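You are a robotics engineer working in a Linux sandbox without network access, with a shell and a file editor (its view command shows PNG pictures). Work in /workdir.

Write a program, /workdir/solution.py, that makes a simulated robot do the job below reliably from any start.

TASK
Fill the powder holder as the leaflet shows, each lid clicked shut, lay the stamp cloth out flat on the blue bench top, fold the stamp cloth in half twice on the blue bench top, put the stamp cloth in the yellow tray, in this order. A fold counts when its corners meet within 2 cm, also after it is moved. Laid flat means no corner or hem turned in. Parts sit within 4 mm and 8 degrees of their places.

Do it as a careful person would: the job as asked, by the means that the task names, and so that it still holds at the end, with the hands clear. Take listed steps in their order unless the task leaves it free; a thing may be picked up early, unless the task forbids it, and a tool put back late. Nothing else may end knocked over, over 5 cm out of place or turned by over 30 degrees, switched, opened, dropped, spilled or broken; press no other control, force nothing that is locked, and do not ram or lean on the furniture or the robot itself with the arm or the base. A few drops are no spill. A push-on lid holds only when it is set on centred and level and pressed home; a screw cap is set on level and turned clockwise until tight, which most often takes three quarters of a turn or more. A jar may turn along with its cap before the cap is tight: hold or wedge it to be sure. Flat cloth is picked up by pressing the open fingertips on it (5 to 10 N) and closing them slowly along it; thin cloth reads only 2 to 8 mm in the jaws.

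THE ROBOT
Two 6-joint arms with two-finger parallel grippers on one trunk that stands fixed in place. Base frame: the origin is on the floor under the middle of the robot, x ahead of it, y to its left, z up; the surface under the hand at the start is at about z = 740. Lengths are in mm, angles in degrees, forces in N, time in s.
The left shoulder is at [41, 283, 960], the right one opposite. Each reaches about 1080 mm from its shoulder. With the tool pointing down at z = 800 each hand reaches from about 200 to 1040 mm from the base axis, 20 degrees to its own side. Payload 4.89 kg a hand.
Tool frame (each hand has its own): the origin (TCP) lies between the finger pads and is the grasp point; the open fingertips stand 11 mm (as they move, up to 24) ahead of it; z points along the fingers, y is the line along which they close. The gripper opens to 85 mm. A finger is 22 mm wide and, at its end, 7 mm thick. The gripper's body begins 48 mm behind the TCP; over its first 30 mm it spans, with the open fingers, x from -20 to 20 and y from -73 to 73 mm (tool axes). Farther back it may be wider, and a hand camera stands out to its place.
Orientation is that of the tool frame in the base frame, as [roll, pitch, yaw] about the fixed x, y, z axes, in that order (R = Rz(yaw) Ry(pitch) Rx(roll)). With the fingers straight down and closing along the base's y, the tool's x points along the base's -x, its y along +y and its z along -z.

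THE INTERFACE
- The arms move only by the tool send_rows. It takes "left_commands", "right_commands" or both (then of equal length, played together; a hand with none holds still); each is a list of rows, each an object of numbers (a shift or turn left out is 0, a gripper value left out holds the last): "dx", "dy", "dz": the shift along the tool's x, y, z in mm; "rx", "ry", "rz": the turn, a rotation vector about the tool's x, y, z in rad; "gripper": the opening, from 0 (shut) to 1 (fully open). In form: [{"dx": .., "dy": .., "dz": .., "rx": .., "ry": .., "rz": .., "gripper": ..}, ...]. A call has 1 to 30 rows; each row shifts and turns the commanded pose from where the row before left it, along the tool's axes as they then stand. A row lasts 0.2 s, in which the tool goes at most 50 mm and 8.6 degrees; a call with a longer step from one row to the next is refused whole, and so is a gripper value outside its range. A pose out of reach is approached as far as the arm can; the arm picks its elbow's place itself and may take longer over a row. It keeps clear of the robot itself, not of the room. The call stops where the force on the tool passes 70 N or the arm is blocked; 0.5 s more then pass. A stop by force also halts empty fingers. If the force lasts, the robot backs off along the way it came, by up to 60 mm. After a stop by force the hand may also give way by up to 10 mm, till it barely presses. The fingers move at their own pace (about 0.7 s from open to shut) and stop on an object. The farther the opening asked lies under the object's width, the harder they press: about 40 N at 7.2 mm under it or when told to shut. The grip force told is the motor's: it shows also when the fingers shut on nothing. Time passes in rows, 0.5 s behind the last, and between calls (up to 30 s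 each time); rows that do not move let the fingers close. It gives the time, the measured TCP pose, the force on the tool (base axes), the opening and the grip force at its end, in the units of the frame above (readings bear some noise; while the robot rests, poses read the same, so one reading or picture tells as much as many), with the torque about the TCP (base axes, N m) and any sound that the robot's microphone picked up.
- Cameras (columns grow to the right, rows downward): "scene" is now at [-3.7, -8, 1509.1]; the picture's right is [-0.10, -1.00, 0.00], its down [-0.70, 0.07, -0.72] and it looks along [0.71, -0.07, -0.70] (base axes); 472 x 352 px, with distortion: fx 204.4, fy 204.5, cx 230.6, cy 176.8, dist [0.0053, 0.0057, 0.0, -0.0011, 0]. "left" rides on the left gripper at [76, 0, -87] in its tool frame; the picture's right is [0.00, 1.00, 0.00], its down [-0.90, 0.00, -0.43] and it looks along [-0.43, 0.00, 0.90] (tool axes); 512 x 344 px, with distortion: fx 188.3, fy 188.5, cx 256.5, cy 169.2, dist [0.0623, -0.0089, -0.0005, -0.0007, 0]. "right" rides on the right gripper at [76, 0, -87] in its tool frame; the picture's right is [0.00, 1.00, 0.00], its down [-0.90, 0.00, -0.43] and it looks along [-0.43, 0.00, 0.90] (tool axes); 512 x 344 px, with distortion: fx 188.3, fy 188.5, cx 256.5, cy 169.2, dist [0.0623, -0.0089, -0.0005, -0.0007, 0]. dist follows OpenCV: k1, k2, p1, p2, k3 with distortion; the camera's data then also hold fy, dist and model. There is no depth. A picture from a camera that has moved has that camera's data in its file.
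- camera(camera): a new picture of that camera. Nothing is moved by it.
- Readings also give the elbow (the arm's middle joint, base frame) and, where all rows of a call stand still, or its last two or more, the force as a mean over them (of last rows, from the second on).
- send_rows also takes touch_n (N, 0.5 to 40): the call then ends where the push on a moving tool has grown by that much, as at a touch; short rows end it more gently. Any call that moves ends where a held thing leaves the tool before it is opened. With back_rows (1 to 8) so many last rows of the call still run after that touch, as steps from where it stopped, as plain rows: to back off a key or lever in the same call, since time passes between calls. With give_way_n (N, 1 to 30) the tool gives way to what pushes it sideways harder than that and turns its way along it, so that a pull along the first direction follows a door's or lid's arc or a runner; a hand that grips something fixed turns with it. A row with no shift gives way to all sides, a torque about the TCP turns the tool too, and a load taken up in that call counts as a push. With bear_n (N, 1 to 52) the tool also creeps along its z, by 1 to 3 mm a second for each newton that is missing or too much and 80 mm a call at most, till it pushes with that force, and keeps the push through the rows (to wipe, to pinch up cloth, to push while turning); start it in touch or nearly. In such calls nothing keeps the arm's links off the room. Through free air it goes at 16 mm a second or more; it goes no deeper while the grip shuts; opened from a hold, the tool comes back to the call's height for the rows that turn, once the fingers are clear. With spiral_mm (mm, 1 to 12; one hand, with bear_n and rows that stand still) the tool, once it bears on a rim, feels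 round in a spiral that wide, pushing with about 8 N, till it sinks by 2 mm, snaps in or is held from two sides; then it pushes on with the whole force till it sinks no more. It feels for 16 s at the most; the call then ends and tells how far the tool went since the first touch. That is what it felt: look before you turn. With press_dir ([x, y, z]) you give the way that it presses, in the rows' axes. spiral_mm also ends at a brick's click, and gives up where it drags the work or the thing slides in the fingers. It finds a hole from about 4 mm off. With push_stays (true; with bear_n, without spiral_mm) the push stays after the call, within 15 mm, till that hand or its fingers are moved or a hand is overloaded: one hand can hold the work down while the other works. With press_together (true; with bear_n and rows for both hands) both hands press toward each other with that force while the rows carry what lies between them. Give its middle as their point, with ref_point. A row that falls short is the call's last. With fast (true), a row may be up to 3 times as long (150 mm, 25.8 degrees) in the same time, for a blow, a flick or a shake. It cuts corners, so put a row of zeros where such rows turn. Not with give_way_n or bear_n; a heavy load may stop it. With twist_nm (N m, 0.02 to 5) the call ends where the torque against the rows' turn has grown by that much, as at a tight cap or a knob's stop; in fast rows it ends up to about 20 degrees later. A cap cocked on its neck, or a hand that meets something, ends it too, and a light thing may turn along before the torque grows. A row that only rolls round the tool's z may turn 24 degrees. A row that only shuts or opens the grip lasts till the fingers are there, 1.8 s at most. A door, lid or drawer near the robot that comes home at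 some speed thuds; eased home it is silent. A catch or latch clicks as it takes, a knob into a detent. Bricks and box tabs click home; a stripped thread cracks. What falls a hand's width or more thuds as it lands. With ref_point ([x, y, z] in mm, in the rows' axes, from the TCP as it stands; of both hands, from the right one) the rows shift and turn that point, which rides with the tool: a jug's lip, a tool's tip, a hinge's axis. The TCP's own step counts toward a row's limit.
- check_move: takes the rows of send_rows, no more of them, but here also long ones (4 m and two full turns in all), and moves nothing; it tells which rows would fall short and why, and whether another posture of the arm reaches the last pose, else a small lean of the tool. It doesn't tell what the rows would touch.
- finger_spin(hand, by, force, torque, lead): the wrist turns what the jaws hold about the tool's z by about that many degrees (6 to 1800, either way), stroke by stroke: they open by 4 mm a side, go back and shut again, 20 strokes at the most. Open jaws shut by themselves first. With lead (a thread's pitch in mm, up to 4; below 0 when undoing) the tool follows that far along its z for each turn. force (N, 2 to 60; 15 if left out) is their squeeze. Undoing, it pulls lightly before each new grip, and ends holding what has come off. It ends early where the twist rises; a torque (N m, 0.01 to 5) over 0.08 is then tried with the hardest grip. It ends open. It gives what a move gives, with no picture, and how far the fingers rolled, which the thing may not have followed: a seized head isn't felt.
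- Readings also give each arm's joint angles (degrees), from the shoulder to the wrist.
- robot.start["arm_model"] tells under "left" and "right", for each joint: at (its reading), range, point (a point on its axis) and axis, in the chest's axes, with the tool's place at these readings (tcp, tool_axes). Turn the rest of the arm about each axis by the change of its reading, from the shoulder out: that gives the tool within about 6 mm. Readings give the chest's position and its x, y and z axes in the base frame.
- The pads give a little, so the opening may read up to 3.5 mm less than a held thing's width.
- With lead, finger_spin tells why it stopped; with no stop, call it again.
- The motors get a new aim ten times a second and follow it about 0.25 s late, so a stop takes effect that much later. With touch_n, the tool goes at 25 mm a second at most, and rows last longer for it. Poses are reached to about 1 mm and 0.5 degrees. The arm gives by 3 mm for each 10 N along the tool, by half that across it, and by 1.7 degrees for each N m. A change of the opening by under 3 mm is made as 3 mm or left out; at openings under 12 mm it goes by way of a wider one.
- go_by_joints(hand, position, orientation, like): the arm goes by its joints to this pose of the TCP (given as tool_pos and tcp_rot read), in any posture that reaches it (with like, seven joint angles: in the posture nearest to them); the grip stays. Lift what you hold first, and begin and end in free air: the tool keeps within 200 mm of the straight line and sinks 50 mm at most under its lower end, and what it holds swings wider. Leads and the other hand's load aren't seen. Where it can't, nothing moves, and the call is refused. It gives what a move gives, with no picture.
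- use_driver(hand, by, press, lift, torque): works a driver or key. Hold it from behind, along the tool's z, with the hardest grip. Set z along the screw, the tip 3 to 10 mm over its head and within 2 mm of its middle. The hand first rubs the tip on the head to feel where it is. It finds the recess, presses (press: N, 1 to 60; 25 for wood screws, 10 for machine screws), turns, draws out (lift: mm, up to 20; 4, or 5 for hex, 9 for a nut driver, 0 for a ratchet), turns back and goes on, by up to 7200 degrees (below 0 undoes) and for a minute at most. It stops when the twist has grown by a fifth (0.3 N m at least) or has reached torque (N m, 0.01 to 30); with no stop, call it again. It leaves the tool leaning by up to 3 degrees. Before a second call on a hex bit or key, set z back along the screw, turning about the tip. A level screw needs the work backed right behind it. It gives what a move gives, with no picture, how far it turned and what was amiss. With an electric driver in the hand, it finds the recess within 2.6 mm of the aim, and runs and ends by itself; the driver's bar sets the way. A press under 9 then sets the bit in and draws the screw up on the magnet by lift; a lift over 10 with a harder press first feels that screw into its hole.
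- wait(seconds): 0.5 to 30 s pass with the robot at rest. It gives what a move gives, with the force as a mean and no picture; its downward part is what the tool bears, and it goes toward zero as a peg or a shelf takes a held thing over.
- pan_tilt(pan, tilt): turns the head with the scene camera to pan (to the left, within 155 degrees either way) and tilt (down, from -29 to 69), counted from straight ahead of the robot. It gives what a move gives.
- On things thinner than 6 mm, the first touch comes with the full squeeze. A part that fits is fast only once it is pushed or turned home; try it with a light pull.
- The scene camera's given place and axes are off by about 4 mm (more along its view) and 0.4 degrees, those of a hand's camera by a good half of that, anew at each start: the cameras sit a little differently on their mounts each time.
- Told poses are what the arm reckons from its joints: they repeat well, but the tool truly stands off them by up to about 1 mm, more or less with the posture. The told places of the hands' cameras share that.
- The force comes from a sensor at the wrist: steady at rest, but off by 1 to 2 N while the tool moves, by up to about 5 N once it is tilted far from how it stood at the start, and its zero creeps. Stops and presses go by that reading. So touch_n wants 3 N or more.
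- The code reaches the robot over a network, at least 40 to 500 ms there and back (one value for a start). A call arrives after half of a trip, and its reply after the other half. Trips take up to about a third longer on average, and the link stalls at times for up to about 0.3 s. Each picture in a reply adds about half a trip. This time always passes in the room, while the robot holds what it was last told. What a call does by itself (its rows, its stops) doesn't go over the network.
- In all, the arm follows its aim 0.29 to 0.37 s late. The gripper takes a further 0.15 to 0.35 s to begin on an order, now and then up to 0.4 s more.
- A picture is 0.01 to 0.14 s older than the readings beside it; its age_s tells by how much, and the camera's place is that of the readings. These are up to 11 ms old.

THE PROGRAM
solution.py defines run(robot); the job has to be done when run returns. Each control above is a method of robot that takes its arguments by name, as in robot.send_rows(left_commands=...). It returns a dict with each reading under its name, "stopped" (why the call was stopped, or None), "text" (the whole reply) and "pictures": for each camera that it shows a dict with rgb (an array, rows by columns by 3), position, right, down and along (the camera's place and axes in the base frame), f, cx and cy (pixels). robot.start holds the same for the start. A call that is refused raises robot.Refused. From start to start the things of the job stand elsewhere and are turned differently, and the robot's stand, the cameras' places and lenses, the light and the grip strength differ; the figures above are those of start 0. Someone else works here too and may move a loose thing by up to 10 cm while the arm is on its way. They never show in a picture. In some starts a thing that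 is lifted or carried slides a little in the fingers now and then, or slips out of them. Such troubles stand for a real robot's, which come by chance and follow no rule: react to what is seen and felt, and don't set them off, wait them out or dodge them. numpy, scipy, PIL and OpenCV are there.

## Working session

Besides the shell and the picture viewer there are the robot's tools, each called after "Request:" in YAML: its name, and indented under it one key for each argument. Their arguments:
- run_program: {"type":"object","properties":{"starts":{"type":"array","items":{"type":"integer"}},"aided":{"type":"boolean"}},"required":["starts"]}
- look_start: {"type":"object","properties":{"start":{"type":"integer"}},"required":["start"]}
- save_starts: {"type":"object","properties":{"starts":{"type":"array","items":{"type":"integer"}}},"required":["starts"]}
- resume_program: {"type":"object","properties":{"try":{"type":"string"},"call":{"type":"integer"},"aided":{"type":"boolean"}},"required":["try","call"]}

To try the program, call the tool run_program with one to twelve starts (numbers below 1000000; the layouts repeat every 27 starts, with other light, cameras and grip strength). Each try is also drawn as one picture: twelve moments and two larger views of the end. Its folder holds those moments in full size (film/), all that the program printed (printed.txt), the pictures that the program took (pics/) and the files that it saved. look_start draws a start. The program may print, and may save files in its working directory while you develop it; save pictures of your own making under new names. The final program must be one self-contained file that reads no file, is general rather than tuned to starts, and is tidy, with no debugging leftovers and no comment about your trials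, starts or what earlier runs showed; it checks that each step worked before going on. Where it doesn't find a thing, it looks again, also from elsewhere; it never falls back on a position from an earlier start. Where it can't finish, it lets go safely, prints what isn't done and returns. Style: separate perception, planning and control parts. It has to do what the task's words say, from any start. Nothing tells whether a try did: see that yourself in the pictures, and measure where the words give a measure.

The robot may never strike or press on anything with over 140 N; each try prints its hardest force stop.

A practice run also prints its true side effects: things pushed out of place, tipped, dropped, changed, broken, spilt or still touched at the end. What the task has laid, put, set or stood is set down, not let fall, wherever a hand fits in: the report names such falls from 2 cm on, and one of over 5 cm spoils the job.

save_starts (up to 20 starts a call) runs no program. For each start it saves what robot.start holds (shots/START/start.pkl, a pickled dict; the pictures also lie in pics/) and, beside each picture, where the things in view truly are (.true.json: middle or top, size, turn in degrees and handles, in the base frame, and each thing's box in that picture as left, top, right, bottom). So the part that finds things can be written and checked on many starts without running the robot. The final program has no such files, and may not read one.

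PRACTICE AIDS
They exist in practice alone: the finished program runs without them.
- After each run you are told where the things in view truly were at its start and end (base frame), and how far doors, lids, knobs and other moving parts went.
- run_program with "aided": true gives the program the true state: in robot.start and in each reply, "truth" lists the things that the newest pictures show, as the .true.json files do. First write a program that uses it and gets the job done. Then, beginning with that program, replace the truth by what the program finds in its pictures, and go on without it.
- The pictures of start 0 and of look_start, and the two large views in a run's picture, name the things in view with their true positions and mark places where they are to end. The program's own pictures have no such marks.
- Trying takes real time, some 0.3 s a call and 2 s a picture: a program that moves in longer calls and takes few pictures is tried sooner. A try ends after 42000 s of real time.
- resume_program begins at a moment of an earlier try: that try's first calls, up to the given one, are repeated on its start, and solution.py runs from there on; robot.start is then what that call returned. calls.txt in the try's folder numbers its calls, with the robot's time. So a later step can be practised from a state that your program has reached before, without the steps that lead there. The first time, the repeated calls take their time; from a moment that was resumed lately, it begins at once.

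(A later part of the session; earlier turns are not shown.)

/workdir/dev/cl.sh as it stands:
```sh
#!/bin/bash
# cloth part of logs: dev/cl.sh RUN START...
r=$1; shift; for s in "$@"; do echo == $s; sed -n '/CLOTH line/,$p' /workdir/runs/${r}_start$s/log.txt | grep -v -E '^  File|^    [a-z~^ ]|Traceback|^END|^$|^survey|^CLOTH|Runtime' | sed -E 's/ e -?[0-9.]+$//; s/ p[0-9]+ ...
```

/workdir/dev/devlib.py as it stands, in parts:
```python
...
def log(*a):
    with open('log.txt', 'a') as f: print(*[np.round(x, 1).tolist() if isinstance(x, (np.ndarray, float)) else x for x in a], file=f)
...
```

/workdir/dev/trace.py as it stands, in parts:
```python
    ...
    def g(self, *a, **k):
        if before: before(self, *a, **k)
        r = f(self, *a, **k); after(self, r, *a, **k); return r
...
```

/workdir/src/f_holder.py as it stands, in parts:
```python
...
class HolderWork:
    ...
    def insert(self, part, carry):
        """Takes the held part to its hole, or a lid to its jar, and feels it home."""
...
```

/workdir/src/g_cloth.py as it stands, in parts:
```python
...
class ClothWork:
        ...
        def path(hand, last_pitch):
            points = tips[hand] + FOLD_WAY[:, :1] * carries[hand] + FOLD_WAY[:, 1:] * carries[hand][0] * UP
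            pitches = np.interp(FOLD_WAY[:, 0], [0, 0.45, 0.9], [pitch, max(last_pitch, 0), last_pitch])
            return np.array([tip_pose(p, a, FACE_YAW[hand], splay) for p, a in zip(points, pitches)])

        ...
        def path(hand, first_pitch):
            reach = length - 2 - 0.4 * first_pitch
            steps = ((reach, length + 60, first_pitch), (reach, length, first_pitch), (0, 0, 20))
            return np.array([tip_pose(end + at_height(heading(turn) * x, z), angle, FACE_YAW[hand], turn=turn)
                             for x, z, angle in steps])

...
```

View /workdir/tmp/a.png

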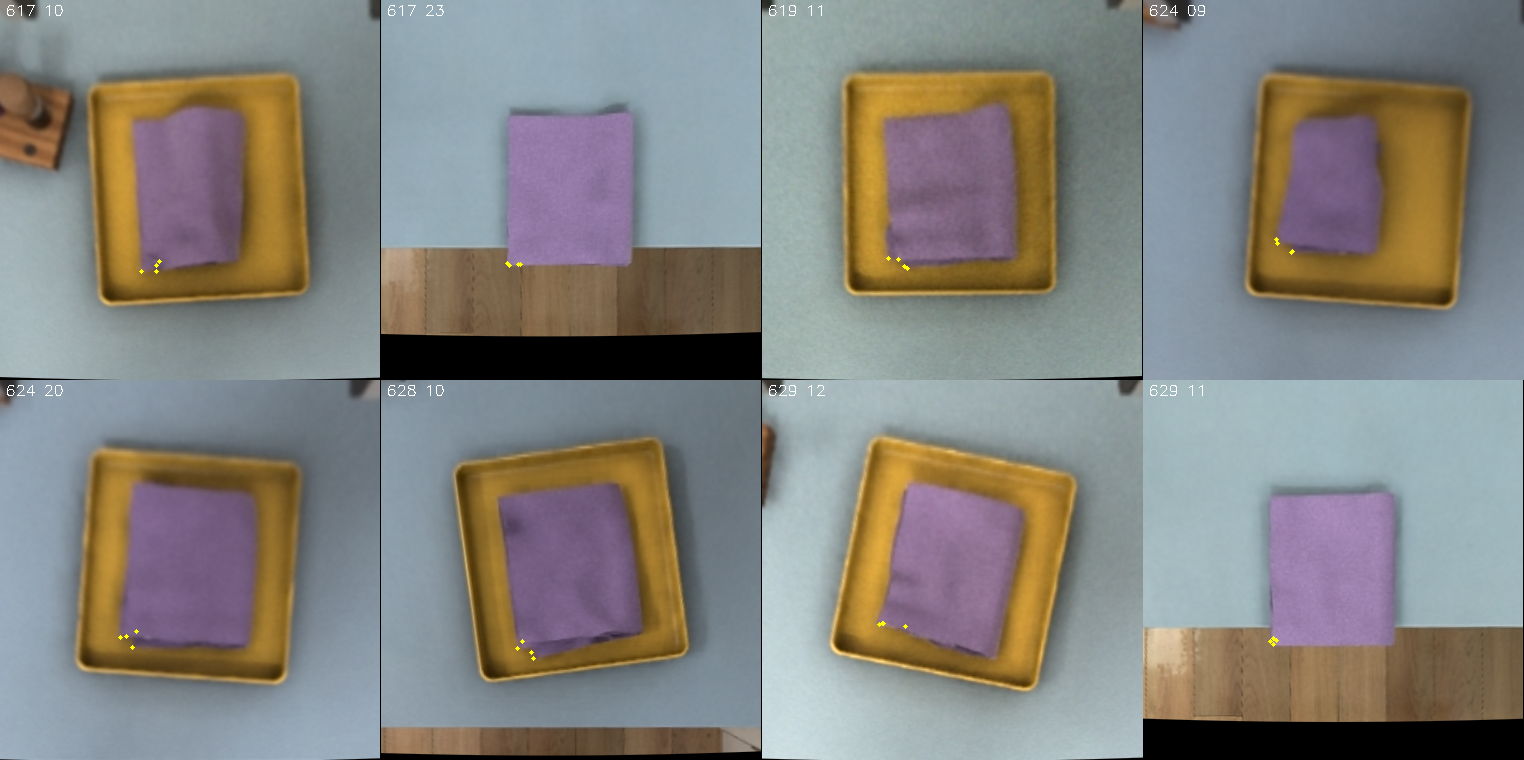

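```bash
cd /workdir; cat > tmp/folds.py <<'E'
import re, sys, glob, json, numpy as np
def looks(path):
    ev=[]
    for l in open(path):
        m=re.match(r'L(\d+) p\d+ t\d+ ([\d.]+) (\[.*?\]) g(\d+) \| (\[\[.*?\]\]) open ([\d.]+) top (\d+)',l)
        if m: ev.append(('L',int(m[1]),float(m[2]),json.loads(m[3]),int(m[4]),np.array(json.loads(m[5])),float(m[6]),int(m[7])))
        elif l.startswith('FOLD'): ev.append(('FOLD',))
        elif l.startswith('  end'): ev.append(('end',l.strip()))
        elif l.startswith('  take'): ev.append(('take',l.strip()))
    return ev
if __name__=='__main__':
  for which in (1,2):
    print('fold',which)
    for p in sorted(sum([glob.glob(f'runs/{r}_start*/log.txt') for r in sys.argv[1:]],[])):
        ev=looks(p)
        for i,e in enumerate(ev):
            if e[0]=='take' and i+2<len(ev) and ev[i+1][0]=='end' and ev[i+1][1].count('[')==2 and ev[i+2][0]=='L':
                b,a=ev[i-1],ev[i+2]
                if (b[2]>0.8)!=(which==1): continue
                q0,q1=b[5],a[5]
                near=np.argsort(q0[:,0])[:2]; far=np.argsort(q0[:,0])[2:]
                if which==1:
                    near=near[np.argsort(-q0[near,1])]; far=far[np.argsort(-q0[far,1])]
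                    d=q1[near]-q1[far]; d[1,1]*=-1
                    print(p[5:17].replace('_start',' '),b[3][0:2], 'w',q0[near[0],1]-q0[near[1],1],q0[far[0],1]-q0[far[1],1],'z0',q0[near,2],q0[far,2],'D(x,out,z)',d.tolist(),'farmove',(q1[far]-q0[far])[:,:2].tolist(), np.linalg.norm(d,axis=1).round())
                else:
                    near=near[np.argsort(-q0[near,2])]; far=far[np.argsort(q0[far,2])]
                    s=np.sign(q0[near,1].mean()-30)
                    m=q1[far[0]]; d=(q1[[far[1],*near]]-m)*[1,s,1]
                    print(p[5:17].replace('_start',' '),b[3][0:2],'side',s,d.tolist(),'max',max(np.linalg.norm(u-v) for u in q1 for v in q1).round(), a[3],a[4], ev[i+1][1].replace(', ',',')[4:])
E
python3 tmp/folds.py 018 019
```

```text
fold 1
018 606 [294, 245] w 244 242 z0 [-6 -5] [3 1] D(x,out,z) [[-8, 5, 13], [-2, -2, 2]] farmove [[2, 0], [0, 0]] [16.  3.]
018 606 [294, 246] w 242 243 z0 [-11  -1] [1 4] D(x,out,z) [[-9, 2, 11], [1, -1, 2]] farmove [[0, 0], [0, 0]] [14.  2.]
018 607 [294, 248] w 245 239 z0 [-6 -5] [1 2] D(x,out,z) [[-6, 9, 6], [-5, -3, 1]] farmove [[1, 0], [1, 0]] [12.  6.]
018 608 [296, 244] w 292 296 z0 [ -3 -10] [4 1] D(x,out,z) [[-6, 2, 7], [7, -11, 13]] farmove [[-1, -8], [0, -8]] [ 9. 18.]
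018 608 [292, 246] w 243 243 z0 [-6 -3] [ 3 11] D(x,out,z) [[-8, -2, 1], [-9, 4, -2]] farmove [[1, 0], [2, 1]] [ 8. 10.]
018 609 [296, 247] w 243 238 z0 [-8 -5] [1 9] D(x,out,z) [[-27, -2, 6], [-21, 16, 3]] farmove [[18, 1], [25, 8]] [28. 27.]
018 609 [292, 245] w 246 242 z0 [-3 -9] [5 6] D(x,out,z) [[-6, -1, 1], [-5, 6, -1]] farmove [[1, 1], [5, 2]] [6. 8.]
018 610 [295, 242] w 243 245 z0 [ 1 -5] [1 2] D(x,out,z) [[-8, 3, 6], [-1, -1, 2]] farmove [[-1, 0], [1, 0]] [10.  2.]
018 611 [295, 242] w 244 241 z0 [ 0 -5] [2 2] D(x,out,z) [[-8, 2, 7], [-13, -1, 1]] farmove [[2, 0], [1, 1]] [11. 13.]
018 611 [297, 246] w 246 244 z0 [-3  1] [4 2] D(x,out,z) [[-9, 1, 6], [-11, 1, 0]] farmove [[1, 0], [0, 0]] [11. 11.]
018 612 [299, 245] w 245 246 z0 [-6  1] [2 1] D(x,out,z) [[-1, -1, 4], [1, 1, 8]] farmove [[0, 0], [4, 0]] [4. 8.]
018 613 [295, 245] w 237 241 z0 [-1 -3] [1 3] D(x,out,z) [[-7, -4, 9], [-1, 6, 11]] farmove [[0, -1], [0, 0]] [12. 13.]
018 614 [294, 242] w 294 295 z0 [-2 -6] [2 1] D(x,out,z) [[-6, -3, 3], [-7, 2, 4]] farmove [[2, -1], [0, 0]] [7. 8.]
018 615 [295, 245] w 243 243 z0 [-7 -2] [1 1] D(x,out,z) [[0, 0, 2], [-1, 2, 3]] farmove [[4, 0], [1, 0]] [2. 4.]
018 615 [297, 243] w 245 246 z0 [-4 -3] [1 1] D(x,out,z) [[2, -4, 5], [-1, 2, 2]] farmove [[0, 0], [0, 0]] [7. 3.]
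018 616 [294, 244] w 294 296 z0 [ 2 -1] [2 3] D(x,out,z) [[-16, 3, 4], [-6, -2, 1]] farmove [[7, -1], [0, 0]] [17.  6.]
018 623 [296, 246] w 290 296 z0 [ 7 -1] [3 1] D(x,out,z) [[-13, 0, 5], [-2, -1, 3]] farmove [[1, -1], [0, 0]] [14.  4.]
018 623 [299, 244] w 243 246 z0 [2 1] [1 2] D(x,out,z) [[-9, 0, 2], [-8, -1, 3]] farmove [[3, -1], [0, -1]] [9. 9.]
019 617 [297, 247] w 245 235 z0 [ 4 10] [7 1] D(x,out,z) [[2, 7, 14], [1, -1, 1]] farmove [[6, 4], [10, 1]] [16.  2.]
019 617 [292, 245] w 243 244 z0 [6 1] [1 4] D(x,out,z) [[0, -3, 6], [-1, 1, 1]] farmove [[6, -1], [2, -1]] [7. 2.]
019 618 [295, 244] w 294 294 z0 [ 0 -3] [2 1] D(x,out,z) [[-5, -3, 8], [-2, 3, 7]] farmove [[0, 0], [1, 0]] [10.  8.]
019 618 [298, 244] w 242 245 z0 [ 1 -9] [3 1] D(x,out,z) [[3, 0, 3], [-13, -10, 11]] farmove [[4, 0], [8, 0]] [ 4. 20.]
019 619 [295, 247] w 245 235 z0 [ 1 -7] [9 3] D(x,out,z) [[-3, 10, 11], [3, -5, 3]] farmove [[1, 1], [7, -2]] [15.  7.]
019 620 [295, 245] w 289 285 z0 [ 3 -7] [13  6] D(x,out,z) [[-5, 4, 0], [-8, 1, 5]] farmove [[17, 1], [0, 0]] [6. 9.]
019 621 [293, 244] w 243 236 z0 [-2  1] [ 9 14] D(x,out,z) [[1, 4, 8], [6, 1, 4]] farmove [[1, 1], [5, 0]] [9. 7.]
019 622 [296, 243] w 287 295 z0 [12  0] [2 3] D(x,out,z) [[1, 0, 2], [1, 0, 12]] farmove [[2, -1], [4, 0]] [ 2. 12.]
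019 624 [295, 245] w 293 295 z0 [7 4] [4 1] D(x,out,z) [[-2, -1, 6], [3, 2, 3]] farmove [[1, 0], [0, 0]] [6. 5.]
019 624 [291, 245] w 244 236 z0 [ 1 -9] [10  3] D(x,out,z) [[4, 3, 5], [-14, -2, 7]] farmove [[2, 1], [7, 0]] [ 7. 16.]
019 625 [294, 246] w 288 295 z0 [8 2] [4 2] D(x,out,z) [[-11, 0, -1], [-2, -1, 2]] farmove [[5, 0], [0, 0]] [11.  3.]
019 625 [290, 242] w 242 242 z0 [-10   0] [2 1] D(x,out,z) [[-19, -9, 9], [-4, 1, 5]] farmove [[6, 2], [-4, 1]] [23.  6.]
019 626 [296, 247] w 293 286 z0 [ 1 -7] [13  4] D(x,out,z) [[3, 9, 9], [-5, 0, 5]] farmove [[12, -3], [0, 0]] [13.  7.]
019 627 [288, 243] w 242 234 z0 [-9 -6] [12  1] D(x,out,z) [[-10, 6, 13], [-8, 4, 15]] farmove [[4, 2], [6, 2]] [17. 17.]
019 628 [296, 245] w 245 237 z0 [-8  5] [10  3] D(x,out,z) [[0, 6, 7], [-2, 0, 2]] farmove [[2, 1], [2, 1]] [9. 3.]
019 628 [288, 246] w 240 243 z0 [ 1 -3] [1 8] D(x,out,z) [[-31, -1, 12], [-26, 3, 3]] farmove [[25, 0], [26, 2]] [33. 26.]
019 629 [295, 246] w 237 242 z0 [-5 -5] [2 1] D(x,out,z) [[-9, -9, 14], [-5, 6, 15]] farmove [[0, 0], [5, 0]] [19. 17.]
fold 2
018 608 [292, 122] side 1.0 [[-4.0, 4.0, 1.0], [-2.0, -5.0, 5.0], [-11.0, 1.0, 9.0]] max 14.0 [149, 128, 146, 125] 9 [243,53,10,0,2.4] [242,-23,9,0,2.4]
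018 610 [243, 147] side 1.0 [[-1.0, -1.0, 2.0], [0.0, -7.0, 5.0], [-5.0, 1.0, 7.0]] max 10.0 [150, 123, 152, 123] 4 [198,66,11,-1,2.9] [195,-35,10,0,2.4]
018 611 [244, 147] side 1.0 [[2.0, -11.0, 0.0], [-7.0, -14.0, 1.0], [-13.0, -8.0, 7.0]] max 17.0 [152, 124, 154, 125] 7 [192,60,10,-21,2.5] [187,-39,9,-21,2.5]
018 613 [244, 146] side 1.0 [[5.0, -1.0, 4.0], [9.0, -5.0, 4.0], [9.0, 1.0, 9.0]] max 13.0 [150, 124, 150, 122] 4 [205,62,12,-20,2.3] [201,-38,10,-20,2.3]
018 614 [291, 121] side 1.0 [[3.0, -7.0, 1.0], [-2.0, -11.0, 3.0], [-4.0, -3.0, 2.0]] max 12.0 [150, 126, 149, 129] 5 [246,63,12,0,2.3] [243,-12,10,0,2.3]
018 615 [243, 145] side 1.0 [[2.0, 0.0, 2.0], [6.0, -4.0, 2.0], [6.0, -4.0, 5.0]] max 9.0 [150, 124, 153, 124] 5 [198,52,9,-21,2.3] [198,-49,9,-20,2.3]
018 616 [294, 122] side 1.0 [[-2.0, -6.0, 1.0], [1.0, -34.0, 4.0], [-8.0, -16.0, 3.0]] max 34.0 [148, 137, 145, 128] 12 [244,57,12,0,2.4] [247,-18,11,0,2.4]
018 623 [299, 123] side 1.0 [[-1.0, -2.0, 4.0], [-12.0, -11.0, 8.0], [-19.0, -2.0, 5.0]] max 20.0 [152, 122, 146, 130] 4 [239,64,10,-11,2.4] [252,-12,12,-11,2.9]
019 617 [248, 146] side 1.0 [[-1.0, 2.0, 1.0], [12.0, 1.0, 7.0], [-9.0, -5.0, 15.0]] max 23.0 [148, 123, 152, 127] 5 [209,66,10,-11,2.9] [207,-33,10,-10,2.3]
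019 617 [243, 147] side 1.0 [[1.0, -1.0, 1.0], [13.0, -1.0, 0.0], [12.0, 0.0, 10.0]] max 16.0 [149, 122, 150, 121] 3 [208,64,12,-20,2.3] [203,-35,11,-21,2.3]
019 618 [291, 122] side 1.0 [[4.0, -2.0, 1.0], [8.0, -7.0, 2.0], [7.0, -2.0, 4.0]] max 11.0 [150, 126, 152, 125] 5 [249,53,10,-10,2.7] [244,-24,10,-10,2.4]
019 618 [243, 150] side 1.0 [[-5.0, -8.0, 15.0], [67.0, -54.0, 0.0], [57.0, -52.0, 8.0]] max 87.0 [141, 165, 170, 130] 21 [202,57,11,-20,2.4] [192,-45,11,-20,3.2]
019 619 [244, 146] side 1.0 [[-4.0, 2.0, 2.0], [14.0, -5.0, 0.0], [3.0, -2.0, 9.0]] max 19.0 [151, 126, 150, 124] 7 [214,61,11,-21,2.3] [204,-40,10,-21,2.3]
019 620 [295, 121] side 1.0 [[2.0, -7.0, 3.0], [4.0, -9.0, 4.0], [-5.0, -5.0, 12.0]] max 14.0 [150, 126, 148, 127] 8 [255,49,11,-11,3.2] [246,-27,9,-11,2.4]
019 621 [246, 148] side 1.0 [[2.0, 2.0, 2.0], [19.0, 8.0, 0.0], [10.0, 6.0, 4.0]] max 21.0 [154, 128, 149, 135] 13 [213,66,12,-10,2.9] [210,-37,15,-10,3.1]
019 622 [299, 126] side 1.0 [[1.0, 3.0, 3.0], [11.0, 1.0, 4.0], [9.0, 2.0, 5.0]] max 12.0 [152, 126, 148, 123] 4 [258,59,12,0,2.3] [259,-18,12,0,2.3]
019 624 [286, 121] side 1.0 [[2.0, 2.0, 2.0], [16.0, -6.0, 0.0], [14.0, -1.0, 5.0]] max 17.0 [151, 125, 150, 126] 6 [257,49,10,-10,2.3] [249,-28,13,-10,2.7]
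019 624 [245, 151] side 1.0 [[-4.0, -13.0, 8.0], [11.0, -3.0, 11.0], [6.0, -5.0, 15.0]] max 18.0 [148, 128, 150, 124] 5 [208,61,11,-11,2.7] [205,-38,11,-10,2.3]
019 625 [294, 120] side 1.0 [[0.0, -2.0, 2.0], [-1.0, -1.0, 5.0], [2.0, -12.0, 8.0]] max 15.0 [146, 127, 146, 125] 6 [253,30,12,-1,2.7] [244,-43,10,0,2.7]
019 626 [292, 123] side 1.0 [[0.0, -4.0, 4.0], [11.0, -10.0, 3.0], [-5.0, -18.0, 6.0]] max 20.0 [150, 125, 152, 129] 11 [259,51,10,-10,2.7] [253,-25,10,-10,2.4]
019 627 [249, 145] side 1.0 [[4.0, -5.0, 5.0], [7.0, -9.0, 5.0], [-3.0, -3.0, 10.0]] max 13.0 [150, 131, 151, 119] 9 [209,60,12,-10,2.9] [200,-38,10,-11,2.6]
019 628 [242, 147] side 1.0 [[0.0, -2.0, 2.0], [12.0, -9.0, 0.0], [5.0, -10.0, 4.0]] max 15.0 [151, 124, 151, 123] 8 [197,68,7,-21,2.4] [196,-33,9,-20,9.6]
019 629 [248, 146] side 1.0 [[6.0, -2.0, 1.0], [4.0, -5.0, 3.0], [4.0, 1.0, 6.0]] max 7.0 [150, 124, 153, 125] 4 [207,70,12,-11,3.2] [208,-30,12,-10,2.3]
```

```bash
cd /workdir; f(){ sed -n '/^# Perception: the cloth/,/^# Perception: [^t]/p;/^# Planning: the cloth/,/^# Control: the arms/p;/^# Control: the cloth/,/^# The job/p' $1; }; diff <(f runs/018_start606/solution.py) <(f runs/019_start617/solution.py) | grep -v '^---' | cut -c1-170 | head -150
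```

```text
4c4
< CLOTH_SIZE = np.array([298.0, 240.0])
> CLOTH_SIZE = np.array([297.0, 244.0])
61c61
<         return self.spread > 0.97 and self.gaps.max() < 11 and (self.sides > np.tile(CLOTH_SIZE, 2) - 7).all()
>         return self.spread > 0.965 and self.gaps.max() < 11 and (self.sides > np.tile(CLOTH_SIZE, 2) - 7.5).all()
63c63
<     def is_folded(self, times, slack):
>     def is_folded(self, times):
66,67c66,68
<             excess = self.sides - np.tile(np.sort(CLOTH_SIZE * shares)[::-1], 2)
<             if excess.max() < slack and excess.min() > -14 and self.gaps.max() < 14:
>             size = np.tile(np.sort(CLOTH_SIZE * shares)[::-1], 2)
>             excess = self.sides - size
>             if (excess < np.where(size > 200, 11, 8.5)).all() and excess.min() > -13 and self.gaps.max() < 14:
70a72,80
>     def hanging_side(self, depths, layered):
>         """The ends, left first, of the side that droops over the front edge as if it lay flat, and of the far side."""
>         side = self.side_facing([-1, 0])
>         near, far = self.side(side), self.side(side + 2)[::-1]
>         if not layered:
>             return far + (near - far) * (depths / np.linalg.norm(near - far, axis=1)).clip(1, 1.1)[:, None], far
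>         way, middle = unit((far - near).sum(0)), far.mean(0)
>         return [ends - np.outer((ends - middle) @ way + depth, way) for ends, depth in ((near, depths.mean()), (far, 0))]
> 
160c170
< def heap_pinches(cloth, opening):
> def heap_pinches(cloth, doubts, opening):
168a179
>             cost += doubts[quarter(bearing(ends.mean(0) - cloth.centre))]
290,292c301,302
< SHORT = 2.0  # a hem that is let go falls this much farther than it stood out of the fingers
< SLACK = 8.0
< LAST_PITCHES = (0, 10, 20, 30)
> OVERSHOOT = 2.5  # corners curl back a little when a hem is let go
> LAST_PITCHES = (-20, -10, 0, 10, 20, 30)
384c394
<         for _ in range(3):
>         for tolerance in (6, 7.5, 9):
388,392c398,399
<             side = cloth.side_facing([-1, 0])
<             near, far = cloth.side(side), cloth.side(side + 2)[::-1]
<             undrooped = (depths / np.linalg.norm(near - far, axis=1)).clip(1, 1.1)
<             near = far + (near - far) * undrooped[:, None]
<             if np.abs(near[:, 0] - edge).max() < 6:
>             near, far = cloth.hanging_side(depths, self.folds > 0)
>             if np.abs(near[:, 0] - edge).max() < tolerance:
419c426,427
<         self.body.go({hand: [drawn_in(hand, shifted(pose, *(-axes_of(pose)[:, 2] * back))) for back in (12, 24, 36, 90)]
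>         way = unit(sum(-axes_of(pose)[:, 2] for pose in poses.values()))
>         self.body.go({hand: [drawn_in(hand, shifted(pose, *way * back)) for back in (12, 24, 36, 90)]
506c514
<         if cloth.spread < 0.285 or self.attempts % 9 == 0 or self.world.tray.gap(cloth.centre) < 0:
>         if cloth.spread < 0.28 or self.attempts % 9 == 0 or self.world.tray.gap(cloth.centre) < 0:
509c517
<             point, done = cloth.centre, self.lay_by_pinch(heap_pinches(cloth, opening), opening)
>             point, done = cloth.centre, self.lay_by_pinch(heap_pinches(cloth, self.doubts, opening), opening)
531c539
<         carries = {hand: at_height(end + (tips[hand][:2] - start) * [-1, 1] - [SHORT, 0], BENCH_Z + 10) - tips[hand]
>         carries = {hand: at_height(end + (tips[hand][:2] - start) * [-1, 1] + [OVERSHOOT, 0], BENCH_Z + 10) - tips[hand]
551,552c559,560
<     def stow(self, cloth, side):
<         """Takes the folded cloth by a side at which its hems lie, and lays it in the tray."""
>     def stow(self, cloth):
>         """Takes the folded cloth by its hems, near its corners, and lays it in the tray."""
555,556c563,564
<         near, far = self.offer(cloth, side)
<         tips, pitch = self.take({hand: near[:, 1].mean()})
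>         near, far = self.offer(cloth, cloth.side_facing(heading(self.open_sides[0])))
>         tips, pitch = self.take({hand: near[0, 1] - 42 if heading(self.open_sides[1])[1] > 0 else near[1, 1] + 42})
559,562c567,568
<         angles = np.array([15, 30, 50, 70, 90])
<         points = arc(tip, tip + [1.8 * length, 0, 0], 0.95 * length, angles)
<         lifted = [tip_pose(point, pitch * (1 - angle / 90), FACE_YAW[hand]) for point, angle in zip(points, angles)]
<         body.go({hand: lifted + [shifted(lifted[-1], dz=50)]}, step=18)
>         body.go({hand: [tip_pose(tip + length * np.array([x, 0, z]), pitch * (1 - x), FACE_YAW[hand])
>                         for x, z in ((0.05, 0.2), (0.35, 0.55), (0.8, 1.0), (1, 1.5))]}, step=18)
564,567c570
<         ahead = at_height(heading(turn), 0)
<         end = at_height(tray.centre - turned((near + far).mean(0) / 2 - tip[:2], turn), BENCH_Z + 15)
<         angles = np.array([90, 80, 65, 50, 35, 20, 10, 0])
<         points = [end + ahead * length + UP * (length + 35), *arc(end, end + 2 * ahead * length, length - 8, angles)]
>         end = at_height(tray.centre - turned((near + far).mean(0) / 2 - tip[:2] - [6, 0], turn), BENCH_Z + 14)
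570,571c573,576
<             pitches = np.interp([90, *angles], [0, 90], [20, first_pitch])
<             return np.array([tip_pose(point, pitch, FACE_YAW[hand], turn=turn) for point, pitch in zip(points, pitches)])
>             reach = length - 2 - 0.4 * first_pitch
>             steps = ((reach, length + 60, first_pitch), (reach, length, first_pitch), (0, 0, 20))
>             return np.array([tip_pose(end + at_height(heading(turn) * x, z), angle, FACE_YAW[hand], turn=turn)
>                              for x, z, angle in steps])
575c580
<             body.go({hand: poses[1:]}, step=14)
>             body.go({hand: traced(poses, 4)[1:]}, step=12)
577c582
<         self.near = tray.centre
>         self.near, self.open_sides = tray.centre, [way + turn for way in self.open_sides]
585c590
<         elif self.folds in (0, 1) and self.open_sides and cloth.is_folded(1, SLACK):
>         elif self.folds in (0, 1) and self.open_sides and cloth.is_folded(1):
588c593
<         elif self.folds in (1, 2) and cloth.is_folded(2, SLACK + 2 * (self.folds == 2)):
>         elif len(self.open_sides) == 2 and self.folds and cloth.is_folded(2):
592c597
<             self.stow(cloth, cloth.side_facing(heading(self.open_sides[0])))
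>             self.stow(cloth)
```

```bash
cd /workdir; for s in 617 619 620 621 622 626 627 628; do W=140 dev/cl.sh 019 $s | awk '/^FOLD/{exit} {print}' | tail -n +1 | grep -v shove | tail -7; echo; done
```

```text
  trail [2.1,2.3] 
L02 t650 0.859 [254,245,252,245] g19 | [[12,-115,1],[45,115,12],[245,111,4],[262,-127,1]] o0.85 h16 d [232,200,238,250,324,325]
LAY_BY_HEM
L03 t664 0.850 [253,243,247,244] g15 | [[-19,-115,-8],[-21,115,-4],[201,138,2],[241,-96,1]] o0.87 h16 d [230,223,237,260,335,336]
  take 65 [2.3,1.6] [1,2]
  trail [2.3,1.6] 
L04 t696 0.994 [298,247,292,244] g9 | [[299,-115,1],[311,119,7],[22,152,4],[7,-93,15]] o1 h17 d [234,290,245,293,384,370]

  trail [2.3,2.1] 
L02 t492 0.890 [278,244,254,243] g12 | [[18,-122,1],[30,116,4],[252,125,1],[305,-104,1]] o0.9 h22 d [238,222,235,287,340,352]
LAY_BY_HEM
L03 t509 0.935 [287,245,270,242] g12 | [[-17,-123,-9],[-17,114,-3],[242,131,1],[274,-107,3]] o0.93 h19 d [237,259,240,291,362,365]
  take 65 [2.1,1.6] [5,-4]
  trail [2.1,1.6] 
L04 t544 0.996 [294,247,296,244] g9 | [[297,-112,3],[310,122,9],[22,156,1],[0,-88,1]] o1 h12 d [234,290,244,297,383,374]

  trail [2.4,10.8] 
L05 t589 0.841 [297,206,295,207] g11 | [[185,148,1],[26,133,5],[28,-158,1],[226,-127,1]] o0.82 h20 d [159,291,200,278,343,328]
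LAY_BY_HEM
L06 t604 0.878 [294,213,296,221] g12 | [[182,134,1],[4,136,5],[-18,-154,-10],[206,-142,2]] o0.87 h21 d [178,291,224,277,350,343]
  take 65 [1.9,11.1] [2,3]
  trail [1.6,1.9] 
L07 t633 0.992 [293,244,298,244] g7 | [[-6,153,3],[229,152,13],[246,-131,6],[4,-139,1]] o1 h13 d [235,283,242,292,379,368]

  trail [2.4,2.4] 
L05 t719 0.824 [232,242,256,249] g7 | [[29,-95,1],[47,142,1],[231,133,3],[237,-113,5]] o0.82 h15 d [237,184,246,208,304,318]
LAY_BY_HEM
L06 t738 0.813 [250,245,235,245] g14 | [[-11,-96,-13],[-16,142,-9],[164,145,3],[188,-97,4]] o0.82 h15 d [238,180,243,199,298,314]
  take 65 [1.9,10.8] [3,2]
  trail [1.9,7.9] 
L07 t773 0.984 [293,241,294,244] g7 | [[306,-109,15],[312,127,9],[18,132,1],[20,-113,1]] o0.98 h15 d [236,294,245,286,375,378]

  trail [7.5,3.6] [3.2,3.6]
L01 t397 0.683 [237,148,296,245] g22 | [[115,198,1],[219,100,2],[241,-102,23],[19,-75,1]] o0.69 h39 d [142,204,224,289,326,265]
LAY_BY_HEM
L02 t413 0.845 [249,220,282,251] g8 | [[-21,197,-8],[181,141,1],[223,-75,15],[-19,-81,-2]] o0.86 h26 d [209,220,242,278,366,298]
  take 65 [2,2] [0,1]
  trail [2,1.6] 
L03 t443 1.000 [294,244,296,247] g6 | [[261,154,2],[20,157,19],[2,-132,1],[249,-139,3]] o1 h19 d [241,290,247,293,385,374]

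  trail [2.7,10.8] 
L05 t598 0.843 [295,203,296,208] g9 | [[183,149,1],[14,134,1],[27,-160,1],[230,-133,1]] o0.83 h22 d [169,294,204,285,346,343]
LAY_BY_HEM
L06 t616 0.868 [293,218,297,208] g12 | [[182,138,1],[-9,134,-4],[-20,-158,-5],[192,-127,1]] o0.86 h20 d [191,292,214,265,358,329]
  take 65 [1.6,1.6] [3,-1]
  trail [1.6,1.6] 
L07 t649 1.003 [295,247,295,245] g9 | [[3,158,1],[233,149,13],[250,-135,4],[2,-136,1]] o1 h13 d [230,284,248,294,383,367]

  trail [2.9,2.6] 
L12 t802 0.820 [237,245,251,244] g8 | [[256,112,8],[236,-122,5],[14,-73,10],[66,165,1]] o0.83 h20 d [234,227,243,197,304,333]
LAY_BY_HEM
L13 t819 0.821 [239,247,249,242] g7 | [[184,158,3],[207,-77,5],[-22,-76,6],[-15,169,-10]] o0.85 h20 d [236,229,245,199,311,331]
  take 65 [9.3,1.9] [0,2]
  trail [9,1.6] [1.9,1.6]
L14 t853 0.982 [295,244,294,241] g6 | [[22,134,1],[19,-109,1],[311,-106,1],[311,127,12]] o0.97 h16 d [243,292,233,289,375,375]

  trail [2.1,2.4] 
L02 t568 0.894 [270,245,262,241] g5 | [[16,-129,1],[10,111,1],[262,123,1],[255,-118,1]] o0.89 h24 d [240,252,241,239,352,335]
LAY_BY_HEM
L03 t584 0.897 [273,245,261,241] g6 | [[-18,-128,-7],[-20,112,-5],[228,120,1],[237,-123,1]] o0.88 h23 d [240,248,243,255,349,348]
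  take 65 [2.1,1.5] [3,2]
  trail [2.1,1.5] 
L04 t618 1.006 [297,248,296,244] g8 | [[298,-112,3],[304,124,10],[20,153,1],[2,-91,5]] o1 h10 d [236,285,244,296,384,370]
```

```bash
cd /workdir; cat > tmp/f2.py <<'E'
import sys; sys.path.insert(0,'tmp')
from folds import *
for p in sorted(sum([glob.glob(f'runs/{r}_start*/log.txt') for r in sys.argv[1:]],[])):
    ev=looks(p)
    for i,e in enumerate(ev):
        if e[0]=='take' and i+2<len(ev) and ev[i+1][0]=='end' and ev[i+1][1].count('[')==2 and ev[i+2][0]=='L':
            b,a=ev[i-1],ev[i+2]
            if b[2]>0.8: continue
            q0,q1=b[5],a[5]
            near=np.argsort(q0[:,0])[:2]; far=np.argsort(q0[:,0])[2:]
            ends=[json.loads(x) for x in re.findall(r'\[.*?\]',ev[i+1][1])]
            print(p[5:17].replace('_start',' '),b[3],'near',q0[near].tolist(),'far',q0[far][:,0],'tip',[e[0] for e in ends],'-> top',q1[near][:,0],'bot',q1[far][:,0], 'top-tip', q1[near][:,0].mean()-ends[0][0], 'p',ends[0][3])
E
python3 tmp/f2.py 018 019; cat src/a_geometry.py | sed -n '/^def tip_pose/,/^def [a-z]*(/p;/^def pose_with/,/^$/p;/^def tip_ahead/,/^$/p'; grep -n "CLOTH_LINE\b.*=\|EDGE_ROUNDING =" src/*.py
```

```text
018 608 [292, 122, 300, 122] near [[-25, 77, 8], [-20, 84, -6]] far [262 272] tip [243, 242] -> top [272 263] bot [270 274] top-tip 24.5 p 0
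018 610 [243, 147, 246, 146] near [[-25, 83, 4], [-20, 91, -6]] far [222 223] tip [198, 195] -> top [231 226] bot [230 231] top-tip 30.5 p -1
018 611 [244, 147, 246, 145] near [[-28, 80, 2], [-23, 90, -9]] far [218 219] tip [192, 187] -> top [219 213] bot [226 228] top-tip 24.0 p -21
018 613 [244, 146, 247, 147] near [[-21, 88, -3], [-18, 79, 7]] far [219 224] tip [205, 201] -> top [232 232] bot [223 228] top-tip 27.0 p -20
018 614 [291, 121, 298, 122] near [[-25, 84, -5], [-23, 76, 0]] far [267 269] tip [246, 243] -> top [272 274] bot [276 279] top-tip 27.0 p 0
018 615 [243, 145, 247, 149] near [[-24, 72, -7], [-22, 73, 2]] far [220 222] tip [198, 198] -> top [227 227] bot [221 223] top-tip 29.0 p -21
018 616 [294, 122, 291, 123] near [[-23, 61, 0], [-20, 76, -4]] far [271 273] tip [244, 247] -> top [280 271] bot [277 279] top-tip 31.5 p 0
018 623 [299, 123, 284, 123] near [[-22, 64, -3], [-20, 77, -7]] far [267 269] tip [239, 252] -> top [265 258] bot [276 277] top-tip 22.5 p -11
019 617 [248, 146, 243, 148] near [[-23, 85, 4], [-9, 79, -9]] far [223 224] tip [209, 207] -> top [242 221] bot [229 230] top-tip 22.5 p -11
019 617 [243, 147, 246, 147] near [[-23, 86, -2], [-21, 86, 5]] far [223 223] tip [208, 203] -> top [236 237] bot [225 224] top-tip 28.5 p -20
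019 618 [291, 122, 296, 124] near [[-24, 82, -5], [-24, 73, 9]] far [266 269] tip [249, 244] -> top [277 278] bot [270 274] top-tip 28.5 p -10
019 618 [243, 150, 243, 149] near [[-22, 85, -6], [-19, 82, -11]] far [209 220] tip [202, 192] -> top [289 279] bot [217 222] top-tip 82.0 p -20
019 619 [244, 146, 248, 147] near [[-21, 81, 14], [-11, 83, 4]] far [222 227] tip [214, 204] -> top [242 231] bot [224 228] top-tip 22.5 p -21
019 620 [295, 121, 300, 122] near [[-24, 73, 4], [-20, 76, -2]] far [267 268] tip [255, 246] -> top [275 266] bot [271 273] top-tip 15.5 p -11
019 621 [246, 148, 245, 150] near [[-23, 82, 6], [-16, 81, -1]] far [222 223] tip [213, 210] -> top [247 238] bot [230 228] top-tip 29.5 p -10
019 622 [299, 126, 291, 123] near [[-19, 73, -4], [-17, 74, -5]] far [272 273] tip [258, 259] -> top [289 287] bot [279 278] top-tip 30.0 p 0
019 624 [286, 121, 301, 124] near [[-23, 73, -2], [-19, 78, -7]] far [270 272] tip [257, 249] -> top [287 285] bot [271 273] top-tip 29.0 p -10
019 624 [245, 151, 246, 144] near [[-25, 83, 2], [-22, 81, -1]] far [213 217] tip [208, 205] -> top [237 232] bot [222 226] top-tip 26.5 p -11
019 625 [294, 120, 296, 121] near [[-21, 64, -3], [-20, 52, -3]] far [271 272] tip [253, 244] -> top [278 281] bot [279 279] top-tip 26.5 p -1
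019 626 [292, 123, 299, 122] near [[-23, 70, 10], [-10, 67, 5]] far [271 272] tip [259, 253] -> top [290 274] bot [279 279] top-tip 23.0 p -10
019 627 [249, 145, 244, 145] near [[-20, 79, 11], [-13, 88, 1]] far [222 225] tip [209, 200] -> top [236 226] bot [229 233] top-tip 22.0 p -10
019 628 [242, 147, 247, 147] near [[-28, 83, 4], [-22, 79, 1]] far [217 218] tip [197, 196] -> top [236 229] bot [224 224] top-tip 35.5 p -21
019 629 [248, 146, 245, 147] near [[-23, 89, -3], [-15, 79, 16]] far [219 224] tip [207, 208] -> top [232 232] bot [228 234] top-tip 25.0 p -11
def pose_with(local, world, yaw, lean=0.0, cant=0.0):
    """The pose that brings the tool's point `local` to the point `world`."""
    angles = np.stack(np.broadcast_arrays(yaw, lean, cant), -1).astype(float)
    axes = axes_of(np.concatenate([np.zeros_like(angles), angles], -1))
    position = world - (axes @ np.asarray(local, float)[..., None])[..., 0]
    return np.concatenate(np.broadcast_arrays(position, angles), -1)

def tip_pose(tip, pitch, yaw, lean=0.0, turn=0.0):
    """The pose with the shut fingertips at `tip`, pitched ahead from (yaw, lean), then turned about the vertical."""
    axes = axes_of([0, 0, 0, turn, pitch, 0]) @ FINGERS_DOWN @ axes_of([0, 0, 0, yaw, lean, 0])
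    return pose_from(np.asarray(tip, float) - tip_ahead(0) * axes[:, 2], axes)


def shifted(pose, dx=0.0, dy=0.0, dz=0.0):
def tip_ahead(opening):
    """How far the fingertips stand ahead of the TCP."""
    return float(np.interp(opening, [0, 15, 30, 45, 60, 72, 85], [23.9, 24.1, 23.2, 21.6, 18.6, 15.3, 10.7]))

src/c1_parts_sight.py:16:EDGE_ROUNDING = 5.5
src/d2_parts_plan.py:14:CLOTH_LINE = 10.0  # the y at which the cloth is best worked
```

```bash
cd /workdir; cat dev/build.sh dev/dry.sh; cat dev/trace.py | head -70; ls dev; grep -n "SKIP" -r dev/*.py dev/*.sh | head
```

```text
cd /workdir; cat src/*.py dev/devlib.py "$@" dev/devtail.py > solution.py
#!/bin/bash
# dry runs of several starts, two at a time, with terse output
cd /workdir; printf '%s\n' "$@" | xargs -P 2 -I{} sh -c 'OMP_NUM_THREADS=1 timeout ${TMO:-150} python3 dev/sim.py {} 1 > /tmp/o{}.txt 2>&1'
for s in "$@"; do grep -v -E '^Trying|^$' /tmp/o$s.txt | tail -${N:-5} | cut -c1-170; grep -h -E "NOROUTE|TROUBLE|Error" /tmp/mock/start$s/log.txt | head -2 | cut -c1-200; done
# ---- development tracing
TRUE = {}; NOW = {}; N = [0]; PICS = []
NAME = {p: (p.name.replace(' jar', ' powder jar').replace(' lid', ' jar lid').replace('dabber', 'anti static dabber').replace('brush', 'powder brush')) for p in PARTS}
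def blook(self, hand):
    p = self.robot.camera(camera=hand); self.state = dict(self.state, truth=p.get('truth', [])); TRUE.update(truth(self))
    v = self.view = View(p['pictures'][hand], self.cast[hand], self.mount.get(hand)); self.cast[hand] = v.cast; self.pic = p['pictures'][hand]
    PICS.append(dict(pic=self.pic, hand=hand, mount=self.mount.get(hand), cast=v.cast, truth=truth(self), clock=self.state['clock'])); pickle.dump(PICS[-1], open(f'pic_{len(PICS):03d}.pkl', 'wb'))
    return v
Body.look = blook
def hook(cls, name, after, before=None):
    f = getattr(cls, name)
    def g(self, *a, **k):
        if before: before(self, *a, **k)
        r = f(self, *a, **k); after(self, r, *a, **k); return r
    setattr(cls, name, g)
def send(self, rows, **o):
    ok = _send(self, rows, **o); s = self.state
    if not ok and ('touch_n' not in o or 'as much as was asked' not in str(s['stopped'])) and 'spiral_mm' not in o: log('   !', round(s['clock'], 1), str(s['stopped'])[:110], [l[:110] for l in s['text'].split('\n') if 'reach' in l])
    if NOW.get('pose') is not None and ('touch_n' in o or 'bear_n' in o):
        h = next(iter(rows)); NOW['text'] += ' %s%s' % ('T' if 'touch_n' in o else 'B%d' % o['bear_n'], (self.pose(h) - NOW['pose'])[:3].round(1).tolist()) + ('*' if s.get('heard') else '')
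        if 'spiral_mm' in o and 'it sank and bears' not in str(s['stopped']): NOW['text'] += ' <' + str(s['stopped'])[28:120] + '>'
    return ok
Body.send = send
_T = Trouble.__init__
def T_(self, *a): _T(self, *a); log('   TROUBLE', a, NOW.get('text', ''), 'pic', len(PICS)); NOW.update(pose=None, text='')
Trouble.__init__ = T_
def err(name, xy): return (np.array(xy) - TRUE[name]['centre'][:2]).round(1).tolist() if name in TRUE else '?'
hook(World, 'update', lambda s, r, v: log('survey', r, 'pic', len(PICS), 'front', s.front, 'worst', max([0] + [int(np.linalg.norm(err(NAME[p], q))) for p, q in s.loose.items() if NAME[p] in TRUE])))
hook(HolderWork, 'calibrate', lambda s, r, h: (h in s.body.mount and not NOW.get(h)) and (NOW.update({h: 1}), log('mount', h, s.body.mount[h].round(2).tolist())))
hook(HolderWork, 'slide', lambda s, r, c, g: log('holder', s.world.holder.centre.round(), round(s.world.holder.turn), err('powder holder', s.world.holder.centre), 'cost %.1f' % c(s.world.holder.centre[None], np.array([s.world.holder.turn]))[0], 't', round(s.body.state['clock'])))
def picked(s, r, part, carry, end): NOW['text'] = f"{part.name} {r.hand[0]}{-r.pick[4]:.0f} err{err(NAME[part], s.world.loose[part])} w{s.body.width(r.hand)}"
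hook(HolderWork, 'pick', picked)
def sighted(s, r, hand, near):
    if NOW.get('part'): NOW['pose'] = grip_pose(s.world.seat(NOW['part']) + UP * NOW['part'].hold, NOW['part'].width, *NOW['carry'].place[3:5]); NOW['part'] = None
hook(HolderWork, 'sight_holder', sighted)
hook(HolderWork, 'insert', lambda *a: NOW.update(pose=None), lambda s, part, carry: NOW.update(part=part, carry=carry))
hook(HolderWork, 'press_shut', lambda s, r, *a: NOW.update(text=NOW['text'] + ' pressed ' + s.body.heard))
_shows = shows_at
def shows_at(view, part, foot):
    points = at_height(foot[:2] + plan_grid((-1, -1), (1.1, 1.1), 0.25) * part.disc / 2, foot[2] + part.height)
    NOW['text'] += ' seen %.2f' % view.sample(view.likeness(part.colour), points).mean(); return _shows(view, part, foot)
hook(HolderWork, 'advance', lambda s, r, p: (log(round(s.body.state['clock']), NOW['text']), NOW.update(text='')))
base0.py
body0.py
bot1.py
build.sh
cam0.py
cl.sh
clothlib.py
dbg.py
devlib.py
devtail.py
dry.sh
e1.py
e10.py
e2.py
e3.py
e4.py
e5.py
e6.py
e7.py
e8.py
e9.py
ed.py
f1.py
fo.sh
g_cloth_015.py.txt
g_cloth_017.py.txt
g_cloth_018.py.txt
kin.py
lab.py
mock0.py
mock1.py
mock2.py
mock3.py
sim.py
simcloth.py
trace.py
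trace2.py
dev/simcloth.py:23:if os.environ.get('SKIP'):  # begin with the holder filled and parked
```

```bash
cd /workdir; ls runs | sed 's/_start.*//' | uniq -c | tr '\n' ' '; sed -n '/^def run(robot)/,$p' runs/016_start*/solution.py 2>/dev/null | head -5; for r in 013 014 015 016; do f=$(ls -d runs/${r}_start* | head -1); echo $f; grep -E "^END|^CLOTH|^holder" $f/log.txt | head -5; done; sed -n 20,32p dev/simcloth.py; cat src/c3_world.py | sed -n 1,63p
```

```text
      1 003       1 004       2 005       4 006       2 007      12 008       8 009       8 010       8 011       8 012       1 013       1 014      12 015      12 016      12 017      12 018      12 019 def run(robot):
    body, world = Body(robot), World()
    missing = survey(body, world)
    fill_holder(body, world)

runs/013_start381
END real 902.6
runs/014_start381
END real 635.6
runs/015_start297
END real 513.9
runs/016_start540
holder [904.0, -69.0] -104 [1.3, 1.1] cost 2.6 t 125
holder [1034.0, -153.0] -106 [1.0, 1.2] cost 0.1 t 630
END real 2148.0
    if w<1 and s.s[h+'_width']>12 and len(r.P)==sum(f[2]>742 for f in r.P.values()) and s.H.gap(p+M[:,2]*21)>0 and Heap(s.Q,0).gap(p+M[:,2]*21)<30 and p[2]<790: s.s[h+'_width']=1.2*s.layers; return
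    _grip(s,h,w,p,M)
R.grip=grip
if os.environ.get('SKIP'):  # begin with the holder filled and parked
    def run_(robot):
        job=G['Job'](robot); body,world=job.body,job.world
        r.H=Block((F+390,-120),758,HOLDER_HALF,-90); r.P={p:at_height(r.H.at(HOLES[p.hole]),p.seat) for p in PARTS}; world.placed=list(G['PARTS']); world.holder=G['Block']((F+390,-120),758,HOLDER_HALF,-90)
        body.mount=dict(r.mount); job.put_cloth_away(); job.finish()
    G['_run']=run_


# ======================================================================================
# Perception: all that is known of the bench.
# ======================================================================================

THINGS = ['holder', 'tray', 'cloth'] + [part.name for part in PARTS]


class World:
    """Where things stand: `loose` holds the parts on the bench, `placed` those in the holder,
    and `unshut` the lids among these that have not yet clicked."""

    def __init__(self):
        self.bench = self.grid = self.front = self.holder = self.tray = self.heap = None
        self.leaflet, self.loose, self.placed, self.unshut = [], {}, [], []

    def update(self, views):
        """Takes in a survey of the bench; gives the names of the things that it does not show."""
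        if self.bench is None:
            self.bench = find_bench(views)
            if self.bench is None:
                return THINGS
            self.grid = plan_grid(self.bench[0] + 10, self.bench[1] - 10, GRID_STEP)
            self.front = self.bench[0, 0] + EDGE_ROUNDING
        self.leaflet = find_leaflet(views, self.grid) or self.leaflet
        self.tray = find_tray(views, self.grid) or self.tray
        self.heap = find_heap(views, self.grid)
        holder = find_holder(views, self.grid, self.placed)
        self.holder = holder or self.holder
        wanted = [part for part in PARTS if part not in self.placed]
        self.loose = find_parts(views, self.grid, wanted, [b for b in (holder, self.tray, *self.leaflet[:1]) if b])
        things = {'holder': holder, 'tray': self.tray, 'cloth': self.heap}
        return [name for name in things if things[name] is None] + [p.name for p in wanted if p not in self.loose]

    def seat(self, part):
        """The middle of the part's foot when it is in its place."""
        return at_height(self.holder.at(HOLES[part.hole]), part.seat)

    def surroundings(self, without=None):
        """All that stands on the bench but the holder."""
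        parts = [Block(place, BENCH_Z + part.height, radius=part.width / 2 + 1)
                 for part, place in self.loose.items() if part != without]
        return parts + self.leaflet + [block for block in (self.tray, self.heap) if block]

    def contents(self, without=None):
        """The parts in the holder, but for those that share a hole with the part `without`."""
        return [Block(self.seat(part), part.seat + part.height + 1, radius=max(part.width / 2, part.disc + 1))
                for part in self.placed if without is None or part.hole != without.hole]

    def blocks(self, without=None):
        return self.surroundings(without) + self.contents(without) + [self.holder] * bool(self.holder)

    def room(self, blocks):
        """A function that gives, for points, their distances from these blocks and from the bench's edges."""
        gaps = np.min([block.gap(self.grid) for block in blocks], 0)

        def room_at(points):
            cells = np.rint((points - self.grid[0, 0]) / GRID_STEP).astype(int).clip(0, np.array(gaps.shape) - 1)
            edges = np.minimum(points - self.bench[0], self.bench[1] - points).min(-1) - 10
            return np.stack([gaps[cells[..., 0], cells[..., 1]], edges], -1)

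        return room_at
```

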